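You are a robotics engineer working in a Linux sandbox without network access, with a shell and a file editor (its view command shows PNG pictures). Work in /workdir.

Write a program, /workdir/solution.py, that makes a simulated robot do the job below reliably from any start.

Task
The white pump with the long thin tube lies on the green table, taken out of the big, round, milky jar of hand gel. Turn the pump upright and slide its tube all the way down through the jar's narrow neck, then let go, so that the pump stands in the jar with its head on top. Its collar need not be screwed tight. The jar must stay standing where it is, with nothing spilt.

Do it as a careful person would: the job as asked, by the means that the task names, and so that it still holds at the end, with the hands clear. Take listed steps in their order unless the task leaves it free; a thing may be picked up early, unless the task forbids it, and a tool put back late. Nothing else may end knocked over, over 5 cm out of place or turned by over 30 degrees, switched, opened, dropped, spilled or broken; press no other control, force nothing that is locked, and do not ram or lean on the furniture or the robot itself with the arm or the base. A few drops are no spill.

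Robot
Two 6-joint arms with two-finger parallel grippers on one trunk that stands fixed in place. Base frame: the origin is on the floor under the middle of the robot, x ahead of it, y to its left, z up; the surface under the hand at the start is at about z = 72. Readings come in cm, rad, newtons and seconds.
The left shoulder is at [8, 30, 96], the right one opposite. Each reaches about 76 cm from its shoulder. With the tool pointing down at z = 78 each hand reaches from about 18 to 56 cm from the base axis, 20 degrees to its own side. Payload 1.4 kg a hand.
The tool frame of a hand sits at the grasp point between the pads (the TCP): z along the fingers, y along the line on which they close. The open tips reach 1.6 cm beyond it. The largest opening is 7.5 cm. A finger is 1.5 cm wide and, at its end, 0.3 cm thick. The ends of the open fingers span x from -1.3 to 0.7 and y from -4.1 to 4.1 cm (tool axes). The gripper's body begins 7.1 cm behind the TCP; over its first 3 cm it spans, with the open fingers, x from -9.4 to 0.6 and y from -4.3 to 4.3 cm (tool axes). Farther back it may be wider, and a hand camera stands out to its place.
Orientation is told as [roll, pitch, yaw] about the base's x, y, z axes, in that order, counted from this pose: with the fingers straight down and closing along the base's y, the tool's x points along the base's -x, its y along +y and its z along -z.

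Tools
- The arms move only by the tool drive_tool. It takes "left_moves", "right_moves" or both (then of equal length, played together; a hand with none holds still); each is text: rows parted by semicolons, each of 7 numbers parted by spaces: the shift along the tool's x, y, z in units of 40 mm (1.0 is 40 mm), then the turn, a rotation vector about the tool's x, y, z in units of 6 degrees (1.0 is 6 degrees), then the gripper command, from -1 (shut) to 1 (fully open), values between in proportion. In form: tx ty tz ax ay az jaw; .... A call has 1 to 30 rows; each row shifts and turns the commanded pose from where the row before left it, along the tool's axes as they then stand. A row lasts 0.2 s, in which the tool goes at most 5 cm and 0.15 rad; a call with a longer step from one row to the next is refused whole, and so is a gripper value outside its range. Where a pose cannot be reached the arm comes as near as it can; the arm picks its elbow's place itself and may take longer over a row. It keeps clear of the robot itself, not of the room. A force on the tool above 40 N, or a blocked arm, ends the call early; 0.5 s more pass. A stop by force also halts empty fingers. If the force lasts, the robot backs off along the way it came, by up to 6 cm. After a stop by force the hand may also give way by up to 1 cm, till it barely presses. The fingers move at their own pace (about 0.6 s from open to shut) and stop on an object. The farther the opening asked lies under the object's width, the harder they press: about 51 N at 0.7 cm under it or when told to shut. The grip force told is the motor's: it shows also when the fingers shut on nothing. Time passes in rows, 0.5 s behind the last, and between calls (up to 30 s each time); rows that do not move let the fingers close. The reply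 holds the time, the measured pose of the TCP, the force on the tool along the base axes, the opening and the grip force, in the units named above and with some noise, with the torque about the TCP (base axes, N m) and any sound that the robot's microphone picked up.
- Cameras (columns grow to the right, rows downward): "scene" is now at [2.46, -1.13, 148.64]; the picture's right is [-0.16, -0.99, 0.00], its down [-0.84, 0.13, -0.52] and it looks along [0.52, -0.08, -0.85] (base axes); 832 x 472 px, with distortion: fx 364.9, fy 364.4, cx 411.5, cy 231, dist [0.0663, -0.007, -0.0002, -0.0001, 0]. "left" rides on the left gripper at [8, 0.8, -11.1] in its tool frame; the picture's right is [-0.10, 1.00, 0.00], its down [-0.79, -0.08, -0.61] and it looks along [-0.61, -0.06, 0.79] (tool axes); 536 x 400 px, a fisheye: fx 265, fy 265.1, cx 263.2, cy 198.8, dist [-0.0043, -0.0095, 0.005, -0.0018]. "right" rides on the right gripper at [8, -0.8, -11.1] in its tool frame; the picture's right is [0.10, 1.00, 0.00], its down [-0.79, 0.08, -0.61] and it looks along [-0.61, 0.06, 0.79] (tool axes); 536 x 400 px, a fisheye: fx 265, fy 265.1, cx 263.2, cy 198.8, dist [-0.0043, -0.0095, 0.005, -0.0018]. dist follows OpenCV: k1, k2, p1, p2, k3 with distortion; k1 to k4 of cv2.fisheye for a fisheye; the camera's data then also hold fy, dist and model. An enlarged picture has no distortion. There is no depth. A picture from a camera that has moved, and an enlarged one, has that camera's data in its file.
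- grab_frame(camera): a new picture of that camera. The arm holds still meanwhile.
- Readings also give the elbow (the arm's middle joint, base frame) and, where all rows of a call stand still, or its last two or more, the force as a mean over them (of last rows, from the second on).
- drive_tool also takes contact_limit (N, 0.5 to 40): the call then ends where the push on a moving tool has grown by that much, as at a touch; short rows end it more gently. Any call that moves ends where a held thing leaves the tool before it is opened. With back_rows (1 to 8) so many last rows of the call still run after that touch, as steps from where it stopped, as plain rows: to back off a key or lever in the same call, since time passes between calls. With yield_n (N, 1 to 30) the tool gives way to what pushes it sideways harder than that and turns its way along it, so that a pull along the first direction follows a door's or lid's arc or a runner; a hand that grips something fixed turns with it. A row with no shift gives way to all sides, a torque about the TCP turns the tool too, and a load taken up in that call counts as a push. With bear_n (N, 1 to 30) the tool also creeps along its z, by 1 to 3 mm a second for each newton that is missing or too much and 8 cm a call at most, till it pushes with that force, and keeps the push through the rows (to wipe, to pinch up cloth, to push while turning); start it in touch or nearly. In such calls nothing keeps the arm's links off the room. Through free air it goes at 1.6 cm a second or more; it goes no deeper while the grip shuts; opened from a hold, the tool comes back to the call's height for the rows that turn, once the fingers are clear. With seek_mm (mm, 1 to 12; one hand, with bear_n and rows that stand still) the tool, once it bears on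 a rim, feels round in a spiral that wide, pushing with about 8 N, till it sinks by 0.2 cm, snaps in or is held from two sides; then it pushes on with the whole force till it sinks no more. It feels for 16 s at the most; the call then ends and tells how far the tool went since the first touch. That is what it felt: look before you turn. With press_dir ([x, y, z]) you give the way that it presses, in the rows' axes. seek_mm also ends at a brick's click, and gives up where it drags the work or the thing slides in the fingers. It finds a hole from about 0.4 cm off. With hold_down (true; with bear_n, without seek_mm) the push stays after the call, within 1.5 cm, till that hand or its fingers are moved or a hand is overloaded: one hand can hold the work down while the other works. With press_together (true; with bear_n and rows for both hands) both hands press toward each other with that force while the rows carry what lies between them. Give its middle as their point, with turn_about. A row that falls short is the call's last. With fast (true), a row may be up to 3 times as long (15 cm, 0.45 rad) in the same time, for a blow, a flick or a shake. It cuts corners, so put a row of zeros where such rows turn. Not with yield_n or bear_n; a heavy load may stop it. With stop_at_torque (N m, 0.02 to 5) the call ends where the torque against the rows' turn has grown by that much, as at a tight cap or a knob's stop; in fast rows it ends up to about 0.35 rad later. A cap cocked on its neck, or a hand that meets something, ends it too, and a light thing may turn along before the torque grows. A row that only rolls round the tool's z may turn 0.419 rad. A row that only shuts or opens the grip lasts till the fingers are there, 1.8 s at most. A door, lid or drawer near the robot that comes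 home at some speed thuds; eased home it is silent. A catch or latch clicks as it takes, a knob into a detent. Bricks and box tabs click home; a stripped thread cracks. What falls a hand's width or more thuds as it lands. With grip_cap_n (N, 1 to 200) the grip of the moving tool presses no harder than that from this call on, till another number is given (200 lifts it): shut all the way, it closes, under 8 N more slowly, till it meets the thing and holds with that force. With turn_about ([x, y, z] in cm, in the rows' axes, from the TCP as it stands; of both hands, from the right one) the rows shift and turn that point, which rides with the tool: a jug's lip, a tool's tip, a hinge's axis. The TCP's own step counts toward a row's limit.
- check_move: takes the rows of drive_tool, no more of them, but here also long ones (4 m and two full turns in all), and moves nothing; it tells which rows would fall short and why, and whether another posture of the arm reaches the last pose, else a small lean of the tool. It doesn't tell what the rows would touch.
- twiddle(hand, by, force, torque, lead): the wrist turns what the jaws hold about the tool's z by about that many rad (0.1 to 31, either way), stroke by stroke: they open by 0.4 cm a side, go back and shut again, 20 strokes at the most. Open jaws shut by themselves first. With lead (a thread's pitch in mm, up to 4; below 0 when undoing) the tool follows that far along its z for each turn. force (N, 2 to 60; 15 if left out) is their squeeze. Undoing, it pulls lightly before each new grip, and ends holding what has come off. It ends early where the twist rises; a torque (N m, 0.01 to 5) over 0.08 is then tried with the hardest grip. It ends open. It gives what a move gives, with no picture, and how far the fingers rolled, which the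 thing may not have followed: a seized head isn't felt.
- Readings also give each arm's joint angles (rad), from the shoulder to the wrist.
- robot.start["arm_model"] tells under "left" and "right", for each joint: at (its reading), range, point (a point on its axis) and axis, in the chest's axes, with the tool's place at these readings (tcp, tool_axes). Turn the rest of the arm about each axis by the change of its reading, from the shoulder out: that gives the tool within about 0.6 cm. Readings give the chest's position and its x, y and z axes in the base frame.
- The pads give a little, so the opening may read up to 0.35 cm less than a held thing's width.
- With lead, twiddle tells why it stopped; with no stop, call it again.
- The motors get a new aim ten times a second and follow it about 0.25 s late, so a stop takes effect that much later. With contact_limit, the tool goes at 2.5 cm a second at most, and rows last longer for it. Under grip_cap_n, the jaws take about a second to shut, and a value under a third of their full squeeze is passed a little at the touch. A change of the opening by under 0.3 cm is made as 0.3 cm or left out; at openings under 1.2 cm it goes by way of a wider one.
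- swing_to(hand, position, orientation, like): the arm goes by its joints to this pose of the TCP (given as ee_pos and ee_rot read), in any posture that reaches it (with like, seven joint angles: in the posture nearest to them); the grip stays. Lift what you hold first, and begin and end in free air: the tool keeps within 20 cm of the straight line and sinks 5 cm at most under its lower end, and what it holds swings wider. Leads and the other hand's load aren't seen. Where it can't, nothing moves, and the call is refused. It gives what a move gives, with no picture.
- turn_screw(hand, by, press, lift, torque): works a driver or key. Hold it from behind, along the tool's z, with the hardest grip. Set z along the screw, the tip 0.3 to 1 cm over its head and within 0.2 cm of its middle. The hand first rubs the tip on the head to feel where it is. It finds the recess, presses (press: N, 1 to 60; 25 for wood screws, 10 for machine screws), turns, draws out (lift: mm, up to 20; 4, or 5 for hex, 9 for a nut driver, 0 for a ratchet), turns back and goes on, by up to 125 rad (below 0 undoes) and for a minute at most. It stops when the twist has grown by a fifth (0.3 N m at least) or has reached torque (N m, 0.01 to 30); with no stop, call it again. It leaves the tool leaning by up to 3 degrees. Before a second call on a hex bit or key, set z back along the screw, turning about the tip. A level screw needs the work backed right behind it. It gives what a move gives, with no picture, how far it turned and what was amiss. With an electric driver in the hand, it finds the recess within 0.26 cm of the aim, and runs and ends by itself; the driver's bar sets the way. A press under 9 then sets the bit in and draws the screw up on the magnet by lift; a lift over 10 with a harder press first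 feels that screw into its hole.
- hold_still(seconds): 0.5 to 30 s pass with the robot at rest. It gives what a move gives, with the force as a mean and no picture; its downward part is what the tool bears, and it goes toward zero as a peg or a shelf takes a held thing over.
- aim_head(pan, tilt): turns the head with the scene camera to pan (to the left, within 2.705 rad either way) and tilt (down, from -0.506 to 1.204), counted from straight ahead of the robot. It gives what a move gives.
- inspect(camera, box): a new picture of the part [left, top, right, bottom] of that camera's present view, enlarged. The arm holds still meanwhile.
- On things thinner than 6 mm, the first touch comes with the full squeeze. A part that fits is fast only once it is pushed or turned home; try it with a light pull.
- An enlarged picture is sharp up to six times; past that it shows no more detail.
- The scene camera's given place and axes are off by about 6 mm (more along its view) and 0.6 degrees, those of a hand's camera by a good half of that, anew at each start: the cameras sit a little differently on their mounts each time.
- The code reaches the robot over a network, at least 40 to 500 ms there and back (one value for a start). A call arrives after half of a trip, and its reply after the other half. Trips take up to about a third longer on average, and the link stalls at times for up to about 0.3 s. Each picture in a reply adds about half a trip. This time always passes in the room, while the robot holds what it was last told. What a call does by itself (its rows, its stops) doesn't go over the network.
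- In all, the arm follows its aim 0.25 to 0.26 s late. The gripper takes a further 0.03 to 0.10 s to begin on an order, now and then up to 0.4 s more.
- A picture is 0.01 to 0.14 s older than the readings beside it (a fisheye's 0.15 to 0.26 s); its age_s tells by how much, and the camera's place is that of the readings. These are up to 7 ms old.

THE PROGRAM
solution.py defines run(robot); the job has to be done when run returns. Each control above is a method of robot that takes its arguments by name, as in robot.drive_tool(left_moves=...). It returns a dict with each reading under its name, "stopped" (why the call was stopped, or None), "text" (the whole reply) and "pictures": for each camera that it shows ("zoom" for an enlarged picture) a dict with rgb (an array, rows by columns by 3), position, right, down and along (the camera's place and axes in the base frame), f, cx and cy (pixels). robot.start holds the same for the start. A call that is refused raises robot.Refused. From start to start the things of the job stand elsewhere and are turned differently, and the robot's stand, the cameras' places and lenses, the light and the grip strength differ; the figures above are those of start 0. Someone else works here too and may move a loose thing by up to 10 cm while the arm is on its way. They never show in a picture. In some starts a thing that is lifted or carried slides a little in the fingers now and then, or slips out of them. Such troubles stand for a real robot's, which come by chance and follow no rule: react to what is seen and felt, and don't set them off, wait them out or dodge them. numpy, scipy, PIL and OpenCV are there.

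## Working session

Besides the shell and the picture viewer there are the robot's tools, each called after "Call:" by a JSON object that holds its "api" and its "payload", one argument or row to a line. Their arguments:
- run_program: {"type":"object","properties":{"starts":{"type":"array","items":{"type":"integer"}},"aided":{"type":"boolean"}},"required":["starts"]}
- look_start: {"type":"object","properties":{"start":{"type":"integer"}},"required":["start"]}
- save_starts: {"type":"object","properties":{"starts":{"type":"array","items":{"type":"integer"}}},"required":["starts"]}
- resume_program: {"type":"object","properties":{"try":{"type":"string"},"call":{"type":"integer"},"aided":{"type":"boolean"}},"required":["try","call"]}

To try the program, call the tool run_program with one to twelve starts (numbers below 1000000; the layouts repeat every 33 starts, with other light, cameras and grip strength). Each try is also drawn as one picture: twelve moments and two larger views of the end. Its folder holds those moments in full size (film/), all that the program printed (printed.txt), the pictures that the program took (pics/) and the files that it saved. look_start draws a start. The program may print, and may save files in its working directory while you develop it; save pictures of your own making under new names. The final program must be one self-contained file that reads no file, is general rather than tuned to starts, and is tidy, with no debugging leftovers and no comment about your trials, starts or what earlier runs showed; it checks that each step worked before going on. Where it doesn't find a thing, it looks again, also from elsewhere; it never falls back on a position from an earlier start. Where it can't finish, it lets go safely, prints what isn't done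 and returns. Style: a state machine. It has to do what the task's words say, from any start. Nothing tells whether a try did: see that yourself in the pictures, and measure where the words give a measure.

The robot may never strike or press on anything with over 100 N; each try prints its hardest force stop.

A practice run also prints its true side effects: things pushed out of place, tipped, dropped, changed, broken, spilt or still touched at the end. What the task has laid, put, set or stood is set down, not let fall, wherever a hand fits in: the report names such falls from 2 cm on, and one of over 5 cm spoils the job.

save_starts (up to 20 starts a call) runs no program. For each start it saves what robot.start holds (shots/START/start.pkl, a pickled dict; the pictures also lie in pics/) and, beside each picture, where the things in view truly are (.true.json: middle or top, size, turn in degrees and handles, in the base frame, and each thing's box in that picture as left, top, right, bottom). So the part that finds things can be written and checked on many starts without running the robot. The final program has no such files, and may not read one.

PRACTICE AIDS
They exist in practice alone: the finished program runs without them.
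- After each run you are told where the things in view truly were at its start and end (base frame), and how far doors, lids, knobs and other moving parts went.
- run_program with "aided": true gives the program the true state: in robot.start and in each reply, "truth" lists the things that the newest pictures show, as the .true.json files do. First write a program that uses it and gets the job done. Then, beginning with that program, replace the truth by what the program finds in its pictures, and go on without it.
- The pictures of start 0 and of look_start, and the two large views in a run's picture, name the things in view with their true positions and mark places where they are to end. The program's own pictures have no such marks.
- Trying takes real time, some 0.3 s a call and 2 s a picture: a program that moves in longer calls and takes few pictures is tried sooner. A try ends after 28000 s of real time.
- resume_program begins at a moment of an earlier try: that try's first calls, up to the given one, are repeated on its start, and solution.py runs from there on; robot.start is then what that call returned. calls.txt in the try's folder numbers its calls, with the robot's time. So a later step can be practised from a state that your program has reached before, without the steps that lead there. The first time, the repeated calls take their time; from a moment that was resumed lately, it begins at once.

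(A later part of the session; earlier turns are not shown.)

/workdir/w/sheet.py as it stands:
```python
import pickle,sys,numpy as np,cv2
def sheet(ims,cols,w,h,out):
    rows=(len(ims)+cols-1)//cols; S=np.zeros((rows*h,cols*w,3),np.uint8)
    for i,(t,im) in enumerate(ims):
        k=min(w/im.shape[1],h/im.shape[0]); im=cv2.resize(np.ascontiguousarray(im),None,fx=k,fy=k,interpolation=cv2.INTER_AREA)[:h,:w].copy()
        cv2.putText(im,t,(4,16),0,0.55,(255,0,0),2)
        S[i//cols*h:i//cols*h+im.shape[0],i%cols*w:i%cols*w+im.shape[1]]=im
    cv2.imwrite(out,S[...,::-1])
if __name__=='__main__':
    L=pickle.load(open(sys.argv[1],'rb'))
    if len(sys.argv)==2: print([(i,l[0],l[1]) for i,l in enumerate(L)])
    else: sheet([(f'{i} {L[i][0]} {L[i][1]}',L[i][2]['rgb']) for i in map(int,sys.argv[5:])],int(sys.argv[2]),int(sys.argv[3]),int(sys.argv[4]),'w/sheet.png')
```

```bash
cd /workdir && cat src/g_job.py src/z_debug.py; echo ------; cat solution.py | tail -120
```

```text
# ---------------------------------------------------------------- the job

HEAD_AIMS = [(0.0, 0.85), (0.4, 0.95), (-0.4, 0.95), (0.0, 0.65)]
GOOD_MATCH = 0.42
PUMP_ENDS = [[0, 0, TUBE_TIP], [0, 0, 5]]


class JarMoved(Exception):
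    """The jar is no longer where it was seen."""


class Job:
    """The state machine: each state is a method that returns the next state."""

    LIMITS = {"survey": 8, "take": 8, "hover": 8, "seat": 6}

    def __init__(self, robot):
        self.rig = Rig(robot)
        self.left, self.right = self.rig.left, self.rig.right
        self.room = self.jar = self.pump = None
        self.jar_seen = {}
        self.picker = self.grasp = None
        self.hold = self.azimuth = self.take_pose = self.seen = None
        self.trouble = "the pump is not in the jar"

    def run(self):
        state, visits = "survey", {}
        while state not in ("done", "give_up"):
            visits[state] = visits.get(state, 0) + 1
            if visits[state] > self.LIMITS.get(state, 10):
                self.trouble = "the step '%s' failed too often" % state
                break
            state = self.step(state)
        if state == "done":
            print("Done: the pump stands in the jar.")
        else:
            self.give_up()

    def step(self, state):
        try:
            return getattr(self, state)()
        except Dropped:
            print("The pump slipped out of the hand.")
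            return "survey"
        except JarMoved:
            return "refind_jar"
        except (Blocked, self.rig.robot.Refused) as reason:
            print("A move was cut short:", reason)
            return "hover" if self.right.held is not None else "offer" if self.left.held is not None else "survey"

    # ---- moving

    def travel(self, arm, goal):
        """Goes to the goal by the first route that keeps clear of the room and of the other arm."""
        other = (self.right if arm is self.left else self.left).balls()

        def clearance(T):
            balls = arm.balls(T)
            return min(self.room.clearance(balls, self.jar), ball_distance(balls, other))

        start, routes = arm.pose, [[]]
        for height in (92, 100, 108, 116):
            up, over = raised(arm.side, start, height), raised(arm.side, goal, height)
            routes += [[over], [up], [up, over]]
        routes.append([up, parked(arm.side), over])
        enough, scored = min(4.5, clearance(start) - 0.3, clearance(goal) - 0.3), []
        for route in routes:
            stops = [start] + route + [goal]
            path = [T for A, B in zip(stops, stops[1:]) for T in joint_path(arm.side, A, B)]
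            gaps = np.array([clearance(T) for T in path])
            scored.append((gaps.min() - 0.1 * np.maximum(4.5 - gaps, 0).sum(), path))
            if gaps.min() >= enough and (gaps < 3).sum() <= 4:
                scored = scored[-1:]
                break
        arm.follow(best_of(scored))
        arm.move(goal, tries=1)

    def park(self, arm):
        """Opens the hand and takes it up and out of the head camera's way."""
        if arm.jaw < 1:
            arm.open()
        if norm(arm.pose[:3, 3] - parked(arm.side)[:3, 3]) < 2:
            return
        if self.room is not None:
            return self.travel(arm, parked(arm.side))
        lift = next((h for h in range(12, 0, -1) if slack(arm.side, shifted(arm.pose, h * UP)) > 0.03), 0)
        arm.move(shifted(arm.pose, lift * UP), step=2.5, tries=1)
        up = raised(arm.side, arm.pose, 110)
        arm.follow(joint_path(arm.side, arm.pose, up) + joint_path(arm.side, up, parked(arm.side)))

    # ---- seeing

    def see_jar(self, view):
        """Finds the jar in the head camera's view and measures it in a close-up."""
        jar, match = find_jar(view)
        if match < 0.3:
            return False
        close = self.rig.close_up("scene", jar_marks(jar), 4)
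        close.hulls = self.left.hulls() + self.right.hulls()
        jar, match = locate([close], GEL, jar, jar[:3, 3], (3, 3, 0.5, 0.008, 0.008, 0.001), 2.0, 0)
        if match < GOOD_MATCH:
            return False
        self.jar = pose(np.eye(3), [*apply(jar, NECK_TOP * UP)[:2], TABLE_Z])
        self.jar_seen = {"scene": jar}
        return True

    def see_lying_pump(self, view):
        """The pose of the pump on the table, or None."""
        found = []
        for collar, azimuth in pump_candidates(view):
            guesses = [lying_pose(collar, azimuth, head_down) for head_down in (True, False)]
            close = self.rig.close_up("scene", apply(guesses[0], PUMP_ENDS), 6)
            close.hulls = [gel_hull(self.jar)]
            for guess in guesses:
                pump, match = locate([close], PUMP, guess, guess[:3, 3], (3, 3, 0.4, 0.05, 0.05, 0.2), 4.0, 6)
                found.append((match, pump))
            if max(match for match, _ in found) > 0.6:
                break
        return best_of(pair for pair in found if pair[0] > GOOD_MATCH)

    def see_from_hand(self, arm, expected, distance, lean):
        """The pump's pose by the hand's own camera, true to that hand; None if it isn't there."""
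        view = self.rig.picture(arm.name)
        view.hulls = self.left.hulls() + self.right.hulls() + [gel_hull(self.jar)]
        pump, match = locate([view], PUMP, expected, expected[:3, 3], (2, 2, 2, 0.15, 0.15, 0.15), distance, lean)
        return pump if match > GOOD_MATCH else None

    def view_by_jar(self, name, height, hand):
        """A close-up of the jar, with the camera's pose set right by the jar; hand is the right hand's pose."""
        known = name in self.jar_seen
        expected = self.jar_seen.get(name, self.jar)
        view = self.rig.close_up(name, jar_marks(expected, height), 2.0 if known else 5.0)
        own = self.left.hulls() if name == "left" else []
        view.hulls = own + hand_hulls(expected @ inv(self.jar) @ hand, self.right.gap)
        if known:
            jar, match = locate([view], GEL, expected, expected[:3, 3], (0.3, 0.3, 0.1, 0.003, 0.003, 0.001), 1.0, 0)
        else:
            jar, match = locate([view], GEL, expected, view.eye, (1.2, 1.2, 1.2, 0.08, 0.08, 0.08), 5.5, 6)
        if match < GOOD_MATCH:
            raise JarMoved
        self.jar_seen[name] = jar
        view = view.moved(self.jar @ inv(jar))
        view.hulls = [planes @ jar @ inv(self.jar) for planes in own] + hand_hulls(hand, self.right.gap) + [gel_hull(self.jar)]
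        return view

    def see_over_jar(self, distance, lean):
        """The held pump's pose, true to the jar, from the head camera and the left hand's camera."""
        for _ in range(2):
            expected = self.right.pose @ self.seen
            hand = expected @ inv(self.right.held)
            views = [self.view_by_jar(name, expected[2, 3] - TABLE_Z + 5, hand) for name in ("scene", "left")]
            pump, match = locate(views, PUMP, expected, expected[:3, 3], (1, 1, 1, 0.08, 0.08, 0.08), distance, lean, 1.5)
            if match > GOOD_MATCH:
                self.seen = inv(self.right.pose) @ pump
                return pump
            self.see_in_hand()
            distance, lean = 3.5, 9
        return None

    def see_in_hand(self):
        """Looks how the pump now sits in the right hand."""
        pump = self.see_from_hand(self.right, self.right.pose @ self.right.held, 2.0, 18)
        if pump is not None:
            held = inv(self.right.pose) @ pump
            self.seen = self.seen @ inv(self.right.held) @ held
            self.right.held = held

    # ---- states

    def survey(self):
        """Finds the jar, the pump and the clutter, and chooses the grasps."""
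        self.park(self.left)
        self.park(self.right)
        self.jar_seen, self.pump = {}, None
        for pan, tilt in HEAD_AIMS:
            view = self.rig.aim_head(pan, tilt)
            if self.see_jar(view):
                self.pump = self.see_lying_pump(view)
                if self.pump is not None:
                    break
        else:
            self.trouble = "the %s was not found" % ("pump" if self.jar_seen else "jar")
            return "give_up"
        known = [placed(self.pump, PUMP_BALLS + [0, 0, 0, 1.2]), placed(self.jar, np.array([[0, 0, h, 7.5] for h in (1, 5, 10, 15)]))]
        for arm in (self.left, self.right):
            shoulder, elbow = skeleton(arm.side, joints_for(arm.side, arm.pose))[1][:2]
            known += [arm.balls() + [0, 0, 0, 2], np.c_[np.linspace(shoulder - 8 * UP, elbow, 8), np.full(8, 7.5)]]
        self.room = Room(clutter_heights(view, np.vstack(known)))
        plan = plan_insertion([collar_hold(dip) for dip in rad(range(-5, 41, 5))], self.room, self.jar, view.eye)
        self.picker, self.grasp = self.left, plan_pick(LEFT, self.pump, self.room, self.jar)
        if plan is None or self.grasp is None:
            self.trouble = "the %s is out of reach" % ("jar" if plan is None else "pump")
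            return "give_up"
        self.hold, self.azimuth = plan
        return "pick"

    def pick(self):
        """Takes the lying pump by its tube, checking its place twice on the way."""
        arm, pump = self.picker, self.pump
        self.travel(arm, look_pose(tube_grasp(pump, *self.grasp), self.grasp[-1]))
        pump = self.see_from_hand(arm, pump, 4.5, 9)
        if pump is None:
            return "survey"
        arm.move(backed(tube_grasp(pump, *self.grasp), 3.5))
        pump = self.see_from_hand(arm, pump, 1.5, 3)
        if pump is not None:
            arm.jaw = 2 * PICK_GAP / OPEN_GAP - 1
            arm.move(tube_grasp(pump, *self.grasp), step=0.8, within=0.2, tries=3)
            arm.shut()
            if 0.12 < arm.gap < 1.0:
                arm.hold(inv(arm.pose) @ pump)
                arm.move(shifted(backed(arm.pose, 3), 4 * UP), tries=1)
                return "offer"
            arm.open(PICK_GAP)
        arm.move(backed(arm.pose, BACK_OFF), tries=1)
        return "survey"

    def offer(self):
        """The left hand holds the pump up, head on top, where the right hand can take it."""
        plan = plan_handover(self.left.held, self.hold, self.room, self.jar)
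        if plan is None:
            self.trouble = "the hands cannot meet"
            return "give_up"
        self.travel(self.left, plan[0])
        self.travel(self.right, backed(plan[1], LOOK_FROM))
        self.pump, self.take_pose = self.left.pose @ self.left.held, plan[1]
        return "take"

    def collar_grasp(self, pump):
        """The right hand's pose on the pump's collar that lies nearest to the planned one."""
        R = turn_onto(self.take_pose[:3, :3] @ self.hold[:3, 2], pump[:3, 2]) @ self.take_pose[:3, :3]
        return pose(R, pump[:3, 3] - R @ self.hold[:3, 3])

    def take(self):
        """The right hand closes in on the collar and grips it; then the left hand lets go."""
        right, left = self.right, self.left
        pump = self.see_from_hand(right, self.pump, 5.0, 12)
        for distance in (4.5, 0.0):
            if pump is not None:
                right.move(backed(self.collar_grasp(pump), distance), step=1.2, within=0.2, tries=3)
                pump = self.see_from_hand(right, pump, 1.5, 3)
        if pump is not None:
            if norm(self.collar_grasp(pump)[:3, 3] - right.pose[:3, 3]) > 0.25:
                right.move(self.collar_grasp(pump), within=0.15, tries=3)
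            held = inv(right.pose) @ pump
            right.shut()
            if abs(right.gap - COLLAR_GAP) < 0.5:
                right.hold(held)
                self.seen = held
                left.open(PICK_GAP)
                left.move(backed(left.pose, BACK_OFF), tries=1)
                self.see_in_hand()
                return "hover"
            right.open()
        right.move(backed(self.take_pose, LOOK_FROM), tries=1)
        left.move(left.pose, tries=1)
        return "take"

    def hover(self):
        """Brings the pump upright over the neck, and the left hand's camera beside it."""
        right = self.right
        plan = plan_insertion([self.seen], self.room, self.jar, self.rig.head.eye)
        if plan is None:
            self.trouble = "the jar is out of reach"
            return "give_up"
        self.azimuth = plan[1]
        poses = [over_jar(self.seen, self.jar, self.azimuth, height) for height in (SEATED, HOVER)]
        others = np.vstack([right.balls()] + [right.balls(T) for T in poses])
        self.left.jaw = 1.0
        self.travel(self.left, plan_watch(self.left.mount, self.room, self.jar, self.rig.head.eye, others))
        self.jar_seen.pop("left", None)
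        self.view_by_jar("left", NECK_TOP, right.pose)
        self.travel(right, poses[1])
        return "aim"

    def refind_jar(self):
        """Looks for the jar anew."""
        if self.see_jar(self.rig.picture("scene")):
            return "hover"
        self.trouble = "the jar was lost from sight"
        return "give_up"

    def steer(self, pump, height, within=0.15, tries=3):
        """Moves the pump from its seen pose to stand upright on the jar's axis at that height."""
        goal = turned(self.right.pose, turn_onto(pump[:3, 2], UP), pump[:3, 3])
        self.right.move(shifted(goal, self.jar[:3, 3] + height * UP - pump[:3, 3]), step=1.0, within=within, tries=tries)

    def off_axis(self, pump):
        """How far the pump's axis passes from the middle of the neck."""
        at_neck = pump[:3, 3] + pump[:3, 2] * (TABLE_Z + NECK_TOP - pump[2, 3]) / pump[2, 2]
        return norm(at_neck[:2] - self.jar[:2, 3])

    def aim(self):
        """Sets the tube's tip just over the middle of the neck."""
        distance, lean = 3.5, 9
        for _ in range(6):
            pump = self.see_over_jar(distance, lean)
            if pump is None:
                return "hover"
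            above = pump[2, 3] + TUBE_TIP - TABLE_Z - NECK_TOP
            if self.off_axis(pump) < 0.4 and angle_between(pump[:3, 2], UP) < rad(2.5) and above < 2.5:
                return "lower"
            self.steer(pump, NECK_TOP - TUBE_TIP + 1.5)
            distance, lean = 1.5, 3
        return "hover"

    def lower(self):
        """Slides the tube down the neck in stages, until the collar is just over it."""
        pump = self.right.pose @ self.seen
        for height in (NECK_TOP - TUBE_TIP - 3, SEATED + 8, NECK_TOP - COLLAR_RIM + 1.0):
            self.steer(pump, height, within=0.3, tries=1)
            pump = self.see_over_jar(1.5, 3)
            if pump is None or self.off_axis(pump) > 1.7:
                return "withdraw"
        return "seat"

    def withdraw(self):
        """Draws the pump straight up, clear of the neck, for a new try."""
        self.right.move(shifted(self.right.pose, (TABLE_Z + HOVER - (self.right.pose @ self.seen)[2, 3]) * UP))
        return "hover"

    def seat(self):
        """Centres the collar on the neck and lowers it until it rests there."""
        pump = self.right.pose @ self.seen
        for _ in range(4):
            if self.off_axis(pump) < 0.1 and angle_between(pump[:3, 2], UP) < rad(1.5):
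                break
            self.steer(pump, NECK_TOP - COLLAR_RIM + 0.6, within=0.07, tries=4)
            pump = self.see_over_jar(0.8, 1.5)
            if pump is None:
                return "withdraw"
        self.steer(pump, SEATED - 0.2, within=0.35, tries=2)
        pump = self.see_over_jar(1.5, 3)
        if pump is None:
            return "withdraw"
        if pump[2, 3] < TABLE_Z + SEATED + 0.45:
            return "release"
        self.steer(pump, NECK_TOP - COLLAR_RIM + 0.7)
        return "seat" if self.see_over_jar(1.5, 3) is not None else "withdraw"

    def release(self):
        """Lets go and takes the right hand away."""
        self.right.open()
        self.right.move(backed(self.right.pose, BACK_OFF), tries=1)
        self.park(self.right)
        return "check"

    def check(self):
        """Makes sure that the pump stands upright, all the way down."""
        expected = shifted(self.jar, SEATED * UP)
        views = [self.view_by_jar(name, SEATED + 7, self.right.pose) for name in ("scene", "left")]
        pump, match = locate(views, PUMP, expected, expected[:3, 3], (1, 1, 1, 0.2, 0.2, 0.2), 2.0, 15)
        self.park(self.left)
        if match > GOOD_MATCH and pump[2, 3] < TABLE_Z + SEATED + 0.5 and angle_between(pump[:3, 2], UP) < rad(6):
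            return "done"
        return "give_up"

    def give_up(self):
        print("Not done:", self.trouble)


def run(robot):
    Job(robot).run()

# ---- development only
import pickle, time, traceback
np.set_printoptions(precision=2, suppress=True, linewidth=170)
LOG=[]; TRUTH={}; CUR={}
def _tp():
    if 'pump collar' not in TRUTH: return None
    c=np.array(TRUTH['pump collar']['centre'])
    if 'hand gel spout' in TRUTH: a=unit(np.array(TRUTH['hand gel spout']['pivot'])-c)
    elif 'hand gel pump' in TRUTH: a=unit(np.array(TRUTH['hand gel pump']['centre'])-c)
    else: return None
    return axis_pose(c+9.3*a,a)
def _tj():
    if 'hand gel pump jar' in TRUTH: return np.array(TRUTH['hand gel pump jar']['centre'])*[1,1,0]+72*UP
class Spy:
    def __init__(s,r): s.r=r; s.start=r.start; s.Refused=r.Refused; s.n=0
    def __getattr__(s,name):
        def call(**k):
            r=getattr(s.r,name)(**k); s.n+=1
            if r.get('truth') and r['pictures']:
                d={t['name']:t for t in r['truth']}
                if 'pump collar' in d:
                    for n in ('hand gel spout','hand gel pump'): TRUTH.pop(n,None)
                TRUTH.update(d)
            if name=='drive_tool':
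                h='left' if 'left_moves' in k else 'right'
                extra=[l[:150] for l in r['text'].split('\n') if not l.startswith(('time_s','left_','right_','chest','head pan')) and 'joints allow' not in l]
                if extra or r['stopped']: print('   !',s.n,h,r['time_s'],r['stopped'],extra,r[h+'_ee_pos'],'gap',r[h+'_finger_gap'])
            return r
        return call
_locate=locate
def locate(views,drums,expected,pivot,spread,distance,lean,lean_step=3.0):
    t=time.time(); T,m=_locate(views,drums,expected,pivot,spread,distance,lean,lean_step)
    who=traceback.extract_stack()[-2].name; job=CUR['job']
    if who in ('find_jar','<listcomp>'): return T,m
    vs=[dict(rgb=v.rgb.astype(np.uint8),position=v.eye.copy(),right=v.T[:3,0],down=v.T[:3,1],along=v.T[:3,2],f=v.f[0],fy=v.f[1],cx=v.centre[0],cy=v.centre[1],model=v.model,dist=v.dist,hulls=list(v.hulls)) for v in views]
    for d,v in zip(vs,views):
        for old in LOG[-6:]:
            for o in old['views']:
                if o['rgb'].shape==d['rgb'].shape and np.array_equal(o['rgb'],d['rgb']): d['rgb']=o['rgb']
    LOG.append(dict(who=who,state=CUR['state'],views=vs,drums=drums,args=(expected,pivot,spread,distance,lean,lean_step),T=T,m=m,tp=_tp(),tj=_tj(),jar=job.jar,reading={k:v for k,v in job.rig.reading.items() if k not in('pictures','truth','text')}))
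    s='  %d c%d %s %s m=%.2f d=%s %.1fdeg'%(len(LOG)-1,job.rig.robot.n,who,'P' if drums is not GEL else 'J',m,T[:3,3]-expected[:3,3],np.degrees(angle_between(T[:3,2],expected[:3,2])))
    if drums is not GEL and len(views)>1:
        s+=' per %s rel %s %s'%(np.array([agreement([v],drums,T) for v in views]),T[:3,3]-job.jar[:3,3],T[:2,2])
        if _tp() is not None and _tj() is not None: s+=' ERR %s %s'%(T[:3,3]-job.jar[:3,3]-_tp()[:3,3]+_tj(),(T-_tp())[:2,2])
    elif drums is not GEL and _tp() is not None: s+=' err %s %.1f'%((T-_tp())[:3,3],np.degrees(angle_between(T[:3,2],_tp()[:3,2])))
    print(s+' %.1fs'%(time.time()-t)); return T,m
_step=Job.step
def step(self,state):
    CUR['state']=state; print('STATE',state,'t',self.rig.reading['time_s'],'call',self.rig.robot.n,'gaps',self.left.gap,self.right.gap)
    n=_step(self,state)
    if state=='survey' and n=='pick': print('  jar',self.jar[:2,3],'true',_tj(),'pump',self.pump[:3,3],self.pump[:3,2],'grasp',np.array(self.grasp,float),'dip %.0f az %.0f'%(np.degrees(-np.arcsin(self.hold[2,2])),np.degrees(self.azimuth)))
    if state=='take' and self.right.held is not None: print('  held',self.right.held[:3,3],self.right.held[:3,2],'planned',self.hold[:3,3],self.hold[:3,2])
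    return n
Job.step=step
def run(robot):
    CUR['job']=job=Job(Spy(robot))
    try: job.run()
    finally: pickle.dump(LOG,open('log.pkl','wb'))
------

    @property
    def pose(self):
        reading = self.rig.reading
        return pose(Rotation.from_euler("xyz", reading[self.name + "_ee_rot"]).as_matrix() @ HOME, reading[self.name + "_ee_pos"])

    @property
    def gap(self):
        return max(self.rig.reading[self.name + "_finger_gap"], 0.0)

    def balls(self, T=None):
        T = self.pose if T is None else T
        balls = arm_balls(self.side, T, self.gap)
        return balls if self.held is None else np.vstack([balls, placed(T @ self.held, PUMP_BALLS)])

    def hulls(self):
        return hand_hulls(self.pose, self.gap)

    def follow(self, poses, **options):
        """Drives through the poses, counted from where the tool is read to be."""
        rows = []
        for A, B in zip([self.pose] + poses, poses):
            step = inv(A) @ B
            rows.append(" ".join("%.4f" % v for v in (*step[:3, 3] / 4, *turn_vector(step[:3, :3]) / rad(6), self.jaw)))
        for first in range(0, len(rows), 30):
            self.rig.reading = self.rig.robot.drive_tool(**{self.name + "_moves": ";".join(rows[first:first + 30])}, **options)
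            if self.held is not None and self.gap < 0.5 * self.held_gap:
                self.held = None
                raise Dropped
            if self.rig.reading["stopped"]:
                raise Blocked(self.rig.reading["stopped"])

    def move(self, goal, step=1.5, within=0.3, tries=2):
        """Goes straight to the goal and makes up for what friction leaves undone."""
        for _ in range(tries):
            self.follow(straight(self.pose, goal, step, 0.06))
            if norm(self.pose[:3, 3] - goal[:3, 3]) < within:
                break

    def open(self, gap=OPEN_GAP):
        self.held, self.jaw = None, 2 * gap / OPEN_GAP - 1
        self.follow([self.pose] * 3)

    def shut(self):
        self.jaw = -1.0
        self.follow([self.pose] * 4)

    def hold(self, held):
        self.held, self.held_gap = held, self.gap


class Rig:
    """The robot's arms and cameras."""

    def __init__(self, robot):
        self.robot, self.reading = robot, robot.start
        self.left, self.right = Arm(self, "left", LEFT), Arm(self, "right", RIGHT)
        self.arms = {"left": self.left, "right": self.right}
        self.head = Camera(robot.start["pictures"]["scene"])

    def aim_head(self, pan, tilt):
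        self.reading = self.robot.aim_head(pan=pan, tilt=tilt)
        self.head = self.picture("scene")
        return self.head

    def picture(self, camera):
        hulls = self.arms[camera].hulls() if camera in self.arms else ()
        return View(self.robot.grab_frame(camera=camera)["pictures"][camera], hulls)

    def close_up(self, name, points, margin):
        """An enlarged picture of the points, with margin cm around them."""
        camera = self.arms[name].mount.moved(self.arms[name].pose) if name in self.arms else self.head
        uv, size = camera.project(points), np.array([camera.width, camera.height])
        half = np.ptp(uv, axis=0) / 2 + margin * camera.pixels_per_cm(np.mean(points, 0))
        shape = np.array([1.0, 1.0]) if name in self.arms else size / size[1]
        half = shape * np.clip((half / shape).max(), size[1] / 12, size[1] / 2 - 1)
        middle = np.clip((uv.min(0) + uv.max(0)) / 2, half, size - half)
        box = [int(v) for v in (*(middle - half), *(middle + half))]
        return View(self.robot.inspect(camera=name, box=box)["pictures"]["zoom"])

import pickle
np.set_printoptions(precision=2, suppress=True, linewidth=170)
def truth(robot):
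    d={}
    for c in ('scene','left'): d.update({t['name']:t for t in robot.grab_frame(camera=c)['truth']})
    c=np.array(d['pump collar']['centre'])
    a=unit(np.array(d['hand gel spout']['pivot'] if 'hand gel spout' in d else d['hand gel pump']['centre'])-c)
    j=np.array(d['hand gel pump jar']['centre'])*[1,1,0]+72*UP
    return axis_pose(c+9.3*a,a),j
def resumed(robot):
    st=dict(robot.start); st['pictures']={c:robot.grab_frame(camera=c)['pictures'][c] for c in ('left','right','scene')}
    robot.start=st
    return Rig(robot)
def extra(r): return [l[:260] for l in r['text'].split('\n') if not l.startswith(('time_s','left_','right_','chest','head pan')) and 'joints allow' not in l]
def run(robot):
    rig=resumed(robot); a=rig.right; a.jaw=-1
    f=open('out.txt','w')
    u=unit(a.pose[:3,2]*[1,1,0]); v=np.cross(UP,u)
    for eu,ev,ez in ((0,0,0),(0.3,0,0.2),(0,0.3,0),(-0.3,0,0),(0,-0.3,0.2),(0.25,0.25,-0.2),(-0.25,-0.25,-0.2),(0,0.45,0),(0.2,-0.45,0),(-0.2,0.3,0.3)):
        P,j=truth(robot)
        a.move(shifted(a.pose,[0,0,j[2]+23.5-P[2,3]]),tries=1)
        P,j=truth(robot); H=inv(a.pose)@P
        rim=P[:3,3]-1.6*P[:3,2]; base=turned(a.pose,turn_onto(P[:3,2],UP),rim)
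        def goal(du,dz,tilt):
            return shifted(turned(base,turn(v*rad(tilt)),rim),j+(du+eu)*u+ev*v+(19.6+dz+ez)*UP-rim)
        def rep(tag):
            P2,j2=truth(robot); r=P2[:3,3]-1.6*P2[:3,2]-j2; m=apply(a.pose@H,[0,0,-1.6])-j
            print('   ',tag,np.array([r@u,r@v,r[2]-19.6]),'model',np.array([m@u,m@v,m[2]-19.6]),'tilt %.0f %.0f'%(np.degrees(P2[:3,2]@u),np.degrees(P2[:3,2]@v)),'jar',(j2-j)[:2],rig.reading['right_contact_force'],file=f)
        def rimz(T): return apply(T@H,[0,0,-1.6])[2]
        def side(G,dz):
            a.follow([shifted(G,(rimz(a.pose)+dz-rimz(G))*UP)])
        print(eu,ev,ez,file=f)
        for dz in (1.6,1.1,0.6,0.2,-0.1): a.move(goal(0.6,dz,13),tries=1)
        rep('down')
        for du in (0.2,-0.1,-0.4,-0.45): side(goal(du,0,13),-0.05)
        rep('hook')
        for t in (9,5,2,0): side(goal(-0.35,0,t),-0.15)
        rep('flat')
        for k in range(3): side(goal(0,0,0),-0.4)
        rep('END ')
```

```bash
cd /workdir && ls; ls runs 2>/dev/null | head -30; cat w/dev.py w/show.py w/t9.py
```

```text
mk.sh
pics
runs
shots
solution.py
src
start0
w
003_start0
004_start0
005_start0
006_start0
007_start1
007_start16
007_start21
007_start22
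007_start28
007_start6
008_start28
009_start28
010_start21
011_start21
012_start21
013_start21
014_start21
import glob,pickle,sys,json,time
exec(''.join(open(f).read() for f in sorted(glob.glob('/workdir/src/[a-y]_*.py'))))
np.set_printoptions(precision=2,suppress=True,linewidth=170)
sys.path.insert(0,'/workdir/w')
from sheet import sheet
def true_pump(tr):
    d={t['name']:t for t in tr}
    if 'pump collar' not in d: return None
    c=np.array(d['pump collar']['centre'])
    if 'hand gel spout' in d: a=unit(np.array(d['hand gel spout']['pivot'])-c)
    elif 'hand gel pump' in d: a=unit(np.array(d['hand gel pump']['centre'])-c)
    else: return None
    return axis_pose(c+9.3*a,a)
def true_jar(tr):
    d={t['name']:t for t in tr}
    if 'hand gel pump jar' in d: c=d['hand gel pump jar']['centre']; return pose(np.eye(3),[c[0],c[1],72])
def overlay(view,items,k=1,crop=None):
    im=cv2.resize(view.rgb.astype(np.uint8),None,fx=k,fy=k,interpolation=cv2.INTER_CUBIC)
    alluv=[]
    for drums,T,col in items:
        if T is None: continue
        _,uv,n,_=outline(view,drums,T); alluv.append(uv)
        for u,v in (uv+0.5)*k-0.5: cv2.circle(im,(int(round(u)),int(round(v))),1 if k>1.5 else 0,col,-1)
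    if crop is not None:
        uv=np.vstack(alluv)
        if len(uv):
            a=np.maximum((uv.min(0)-crop)*k,0).astype(int); b=((uv.max(0)+crop)*k).astype(int); im=im[a[1]:b[1],a[0]:b[0]]
    return im
def rpose(r,h): return pose(Rotation.from_euler('xyz',r[h+'_ee_rot']).as_matrix()@HOME, r[h+'_ee_pos'])
def hulls_of(r): return [p for h in ('left','right') for p in hand_hulls(rpose(r,h),r[h+'_finger_gap'])]
# usage: show.py run idx idx ... -> w/out.png  (red = found, blue = expected, yellow = truth)
exec(open('/workdir/w/dev.py').read())
run=sys.argv[1]; L=pickle.load(open(f'/workdir/runs/{run}/log.pkl','rb'))
ims=[]
for a in sys.argv[2:]:
    e=L[int(a)]
    for d in e['views']:
        v=View(d,d['hulls'])
        k=2 if v.width<600 else 1.3
        im=overlay(v,[(e['drums'],e['args'][0],(0,80,255)),(e['drums'],e['T'],(255,0,0))],k)
        ims.append((f"{a} {e['who']} {e['m']:.2f}",im))
n=len(ims); cols=min(n,2 if n<=4 else 3)
sheet(ims,cols,1500//cols if n>1 else 1100,(1500//cols if n>1 else 1100)*3//4,'/workdir/w/out.png')
exec(open('/workdir/w/t6.py').read().split("if __name__")[0])
print('parked',slack(1,parked(1)),slack(-1,parked(-1)))
for run in sys.argv[1:]:
    s=int(run.split('start')[1]); B,J,P=bottle(s)
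    L=pickle.load(open(f'runs/{run}/log.pkl','rb')); st=L[0]['reading']
    v=View(load_pic(sorted(glob.glob(f'runs/{run}/pics/*scene.png'))[1][:-4]))
    balls=[arm_balls(k,rpose(st,h))+[0,0,0,2] for k,h in ((1,'left'),(-1,'right'))]
    Je=L[1]['jar']; t=[time.time()]
    room=Room(v,np.vstack(balls+[placed(Je,np.array([[0,0,h,7.5] for h in (1,5,10,15)])),placed(P,PUMP_BALLS+[0,0,0,1.2])])); t.append(time.time())
    hold,az=plan_insertion([collar_hold(d) for d in rad(range(-5,41,5))],room,Je,v.eye); t.append(time.time())
    ps=[over_jar(hold,J,az,h) for h in (SEATED,HOVER)]; way=plan_hook(hold,room,Je,az)
    b=arm_balls(RIGHT,ps[0]); hk=at_neck(hold,J,az,way,.6,0,HOOK_TILT)
    print(run,J[:2,3],'dip %.0f az %.0f sl %.2f cl %.1f true %.1f cam z %.1f hook %.0f sl %.2f true %.1f'%(np.degrees(-np.arcsin(hold[2,2])),np.degrees(az),slack(RIGHT,*ps),room.from_clutter(b,True),ball_distance(b,B),b[14,2]-2.1,np.degrees(way-az),slack(RIGHT,hk),ball_distance(arm_balls(RIGHT,hk),B)),b[14,:2])
    g=plan_pick(LEFT,P,room,Je); held=inv(tube_grasp(P,*g))@P; t.append(time.time())
    for sw in (0,45,80):
        h=turned(held,turn([0,rad(sw),0]),np.zeros(3)); pl=plan_handover(h,hold,room,Je)
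        if pl is None: print('   none',sw); continue
        give,take=pl; print('   sw',sw,h[:3,2],(give@h)[:3,3],(give@h)[:2,2],'az %.0f %.0f'%(np.degrees(bearing(give[:3,1]))-90,np.degrees(bearing(take[:3,2]))),'%.1f'%ball_distance(arm_balls(1,give,.5),arm_balls(-1,take)))
    t.append(time.time())
    for side,h in ((1,held),(-1,hold)):
        T=plan_lay(side,h,room,Je); print('   lay',side,None if T is None else ((T@h)[:3,3],(T@h)[:3,2],T[:3,2]))
    t.append(time.time()); print('   ',np.diff(t))
```

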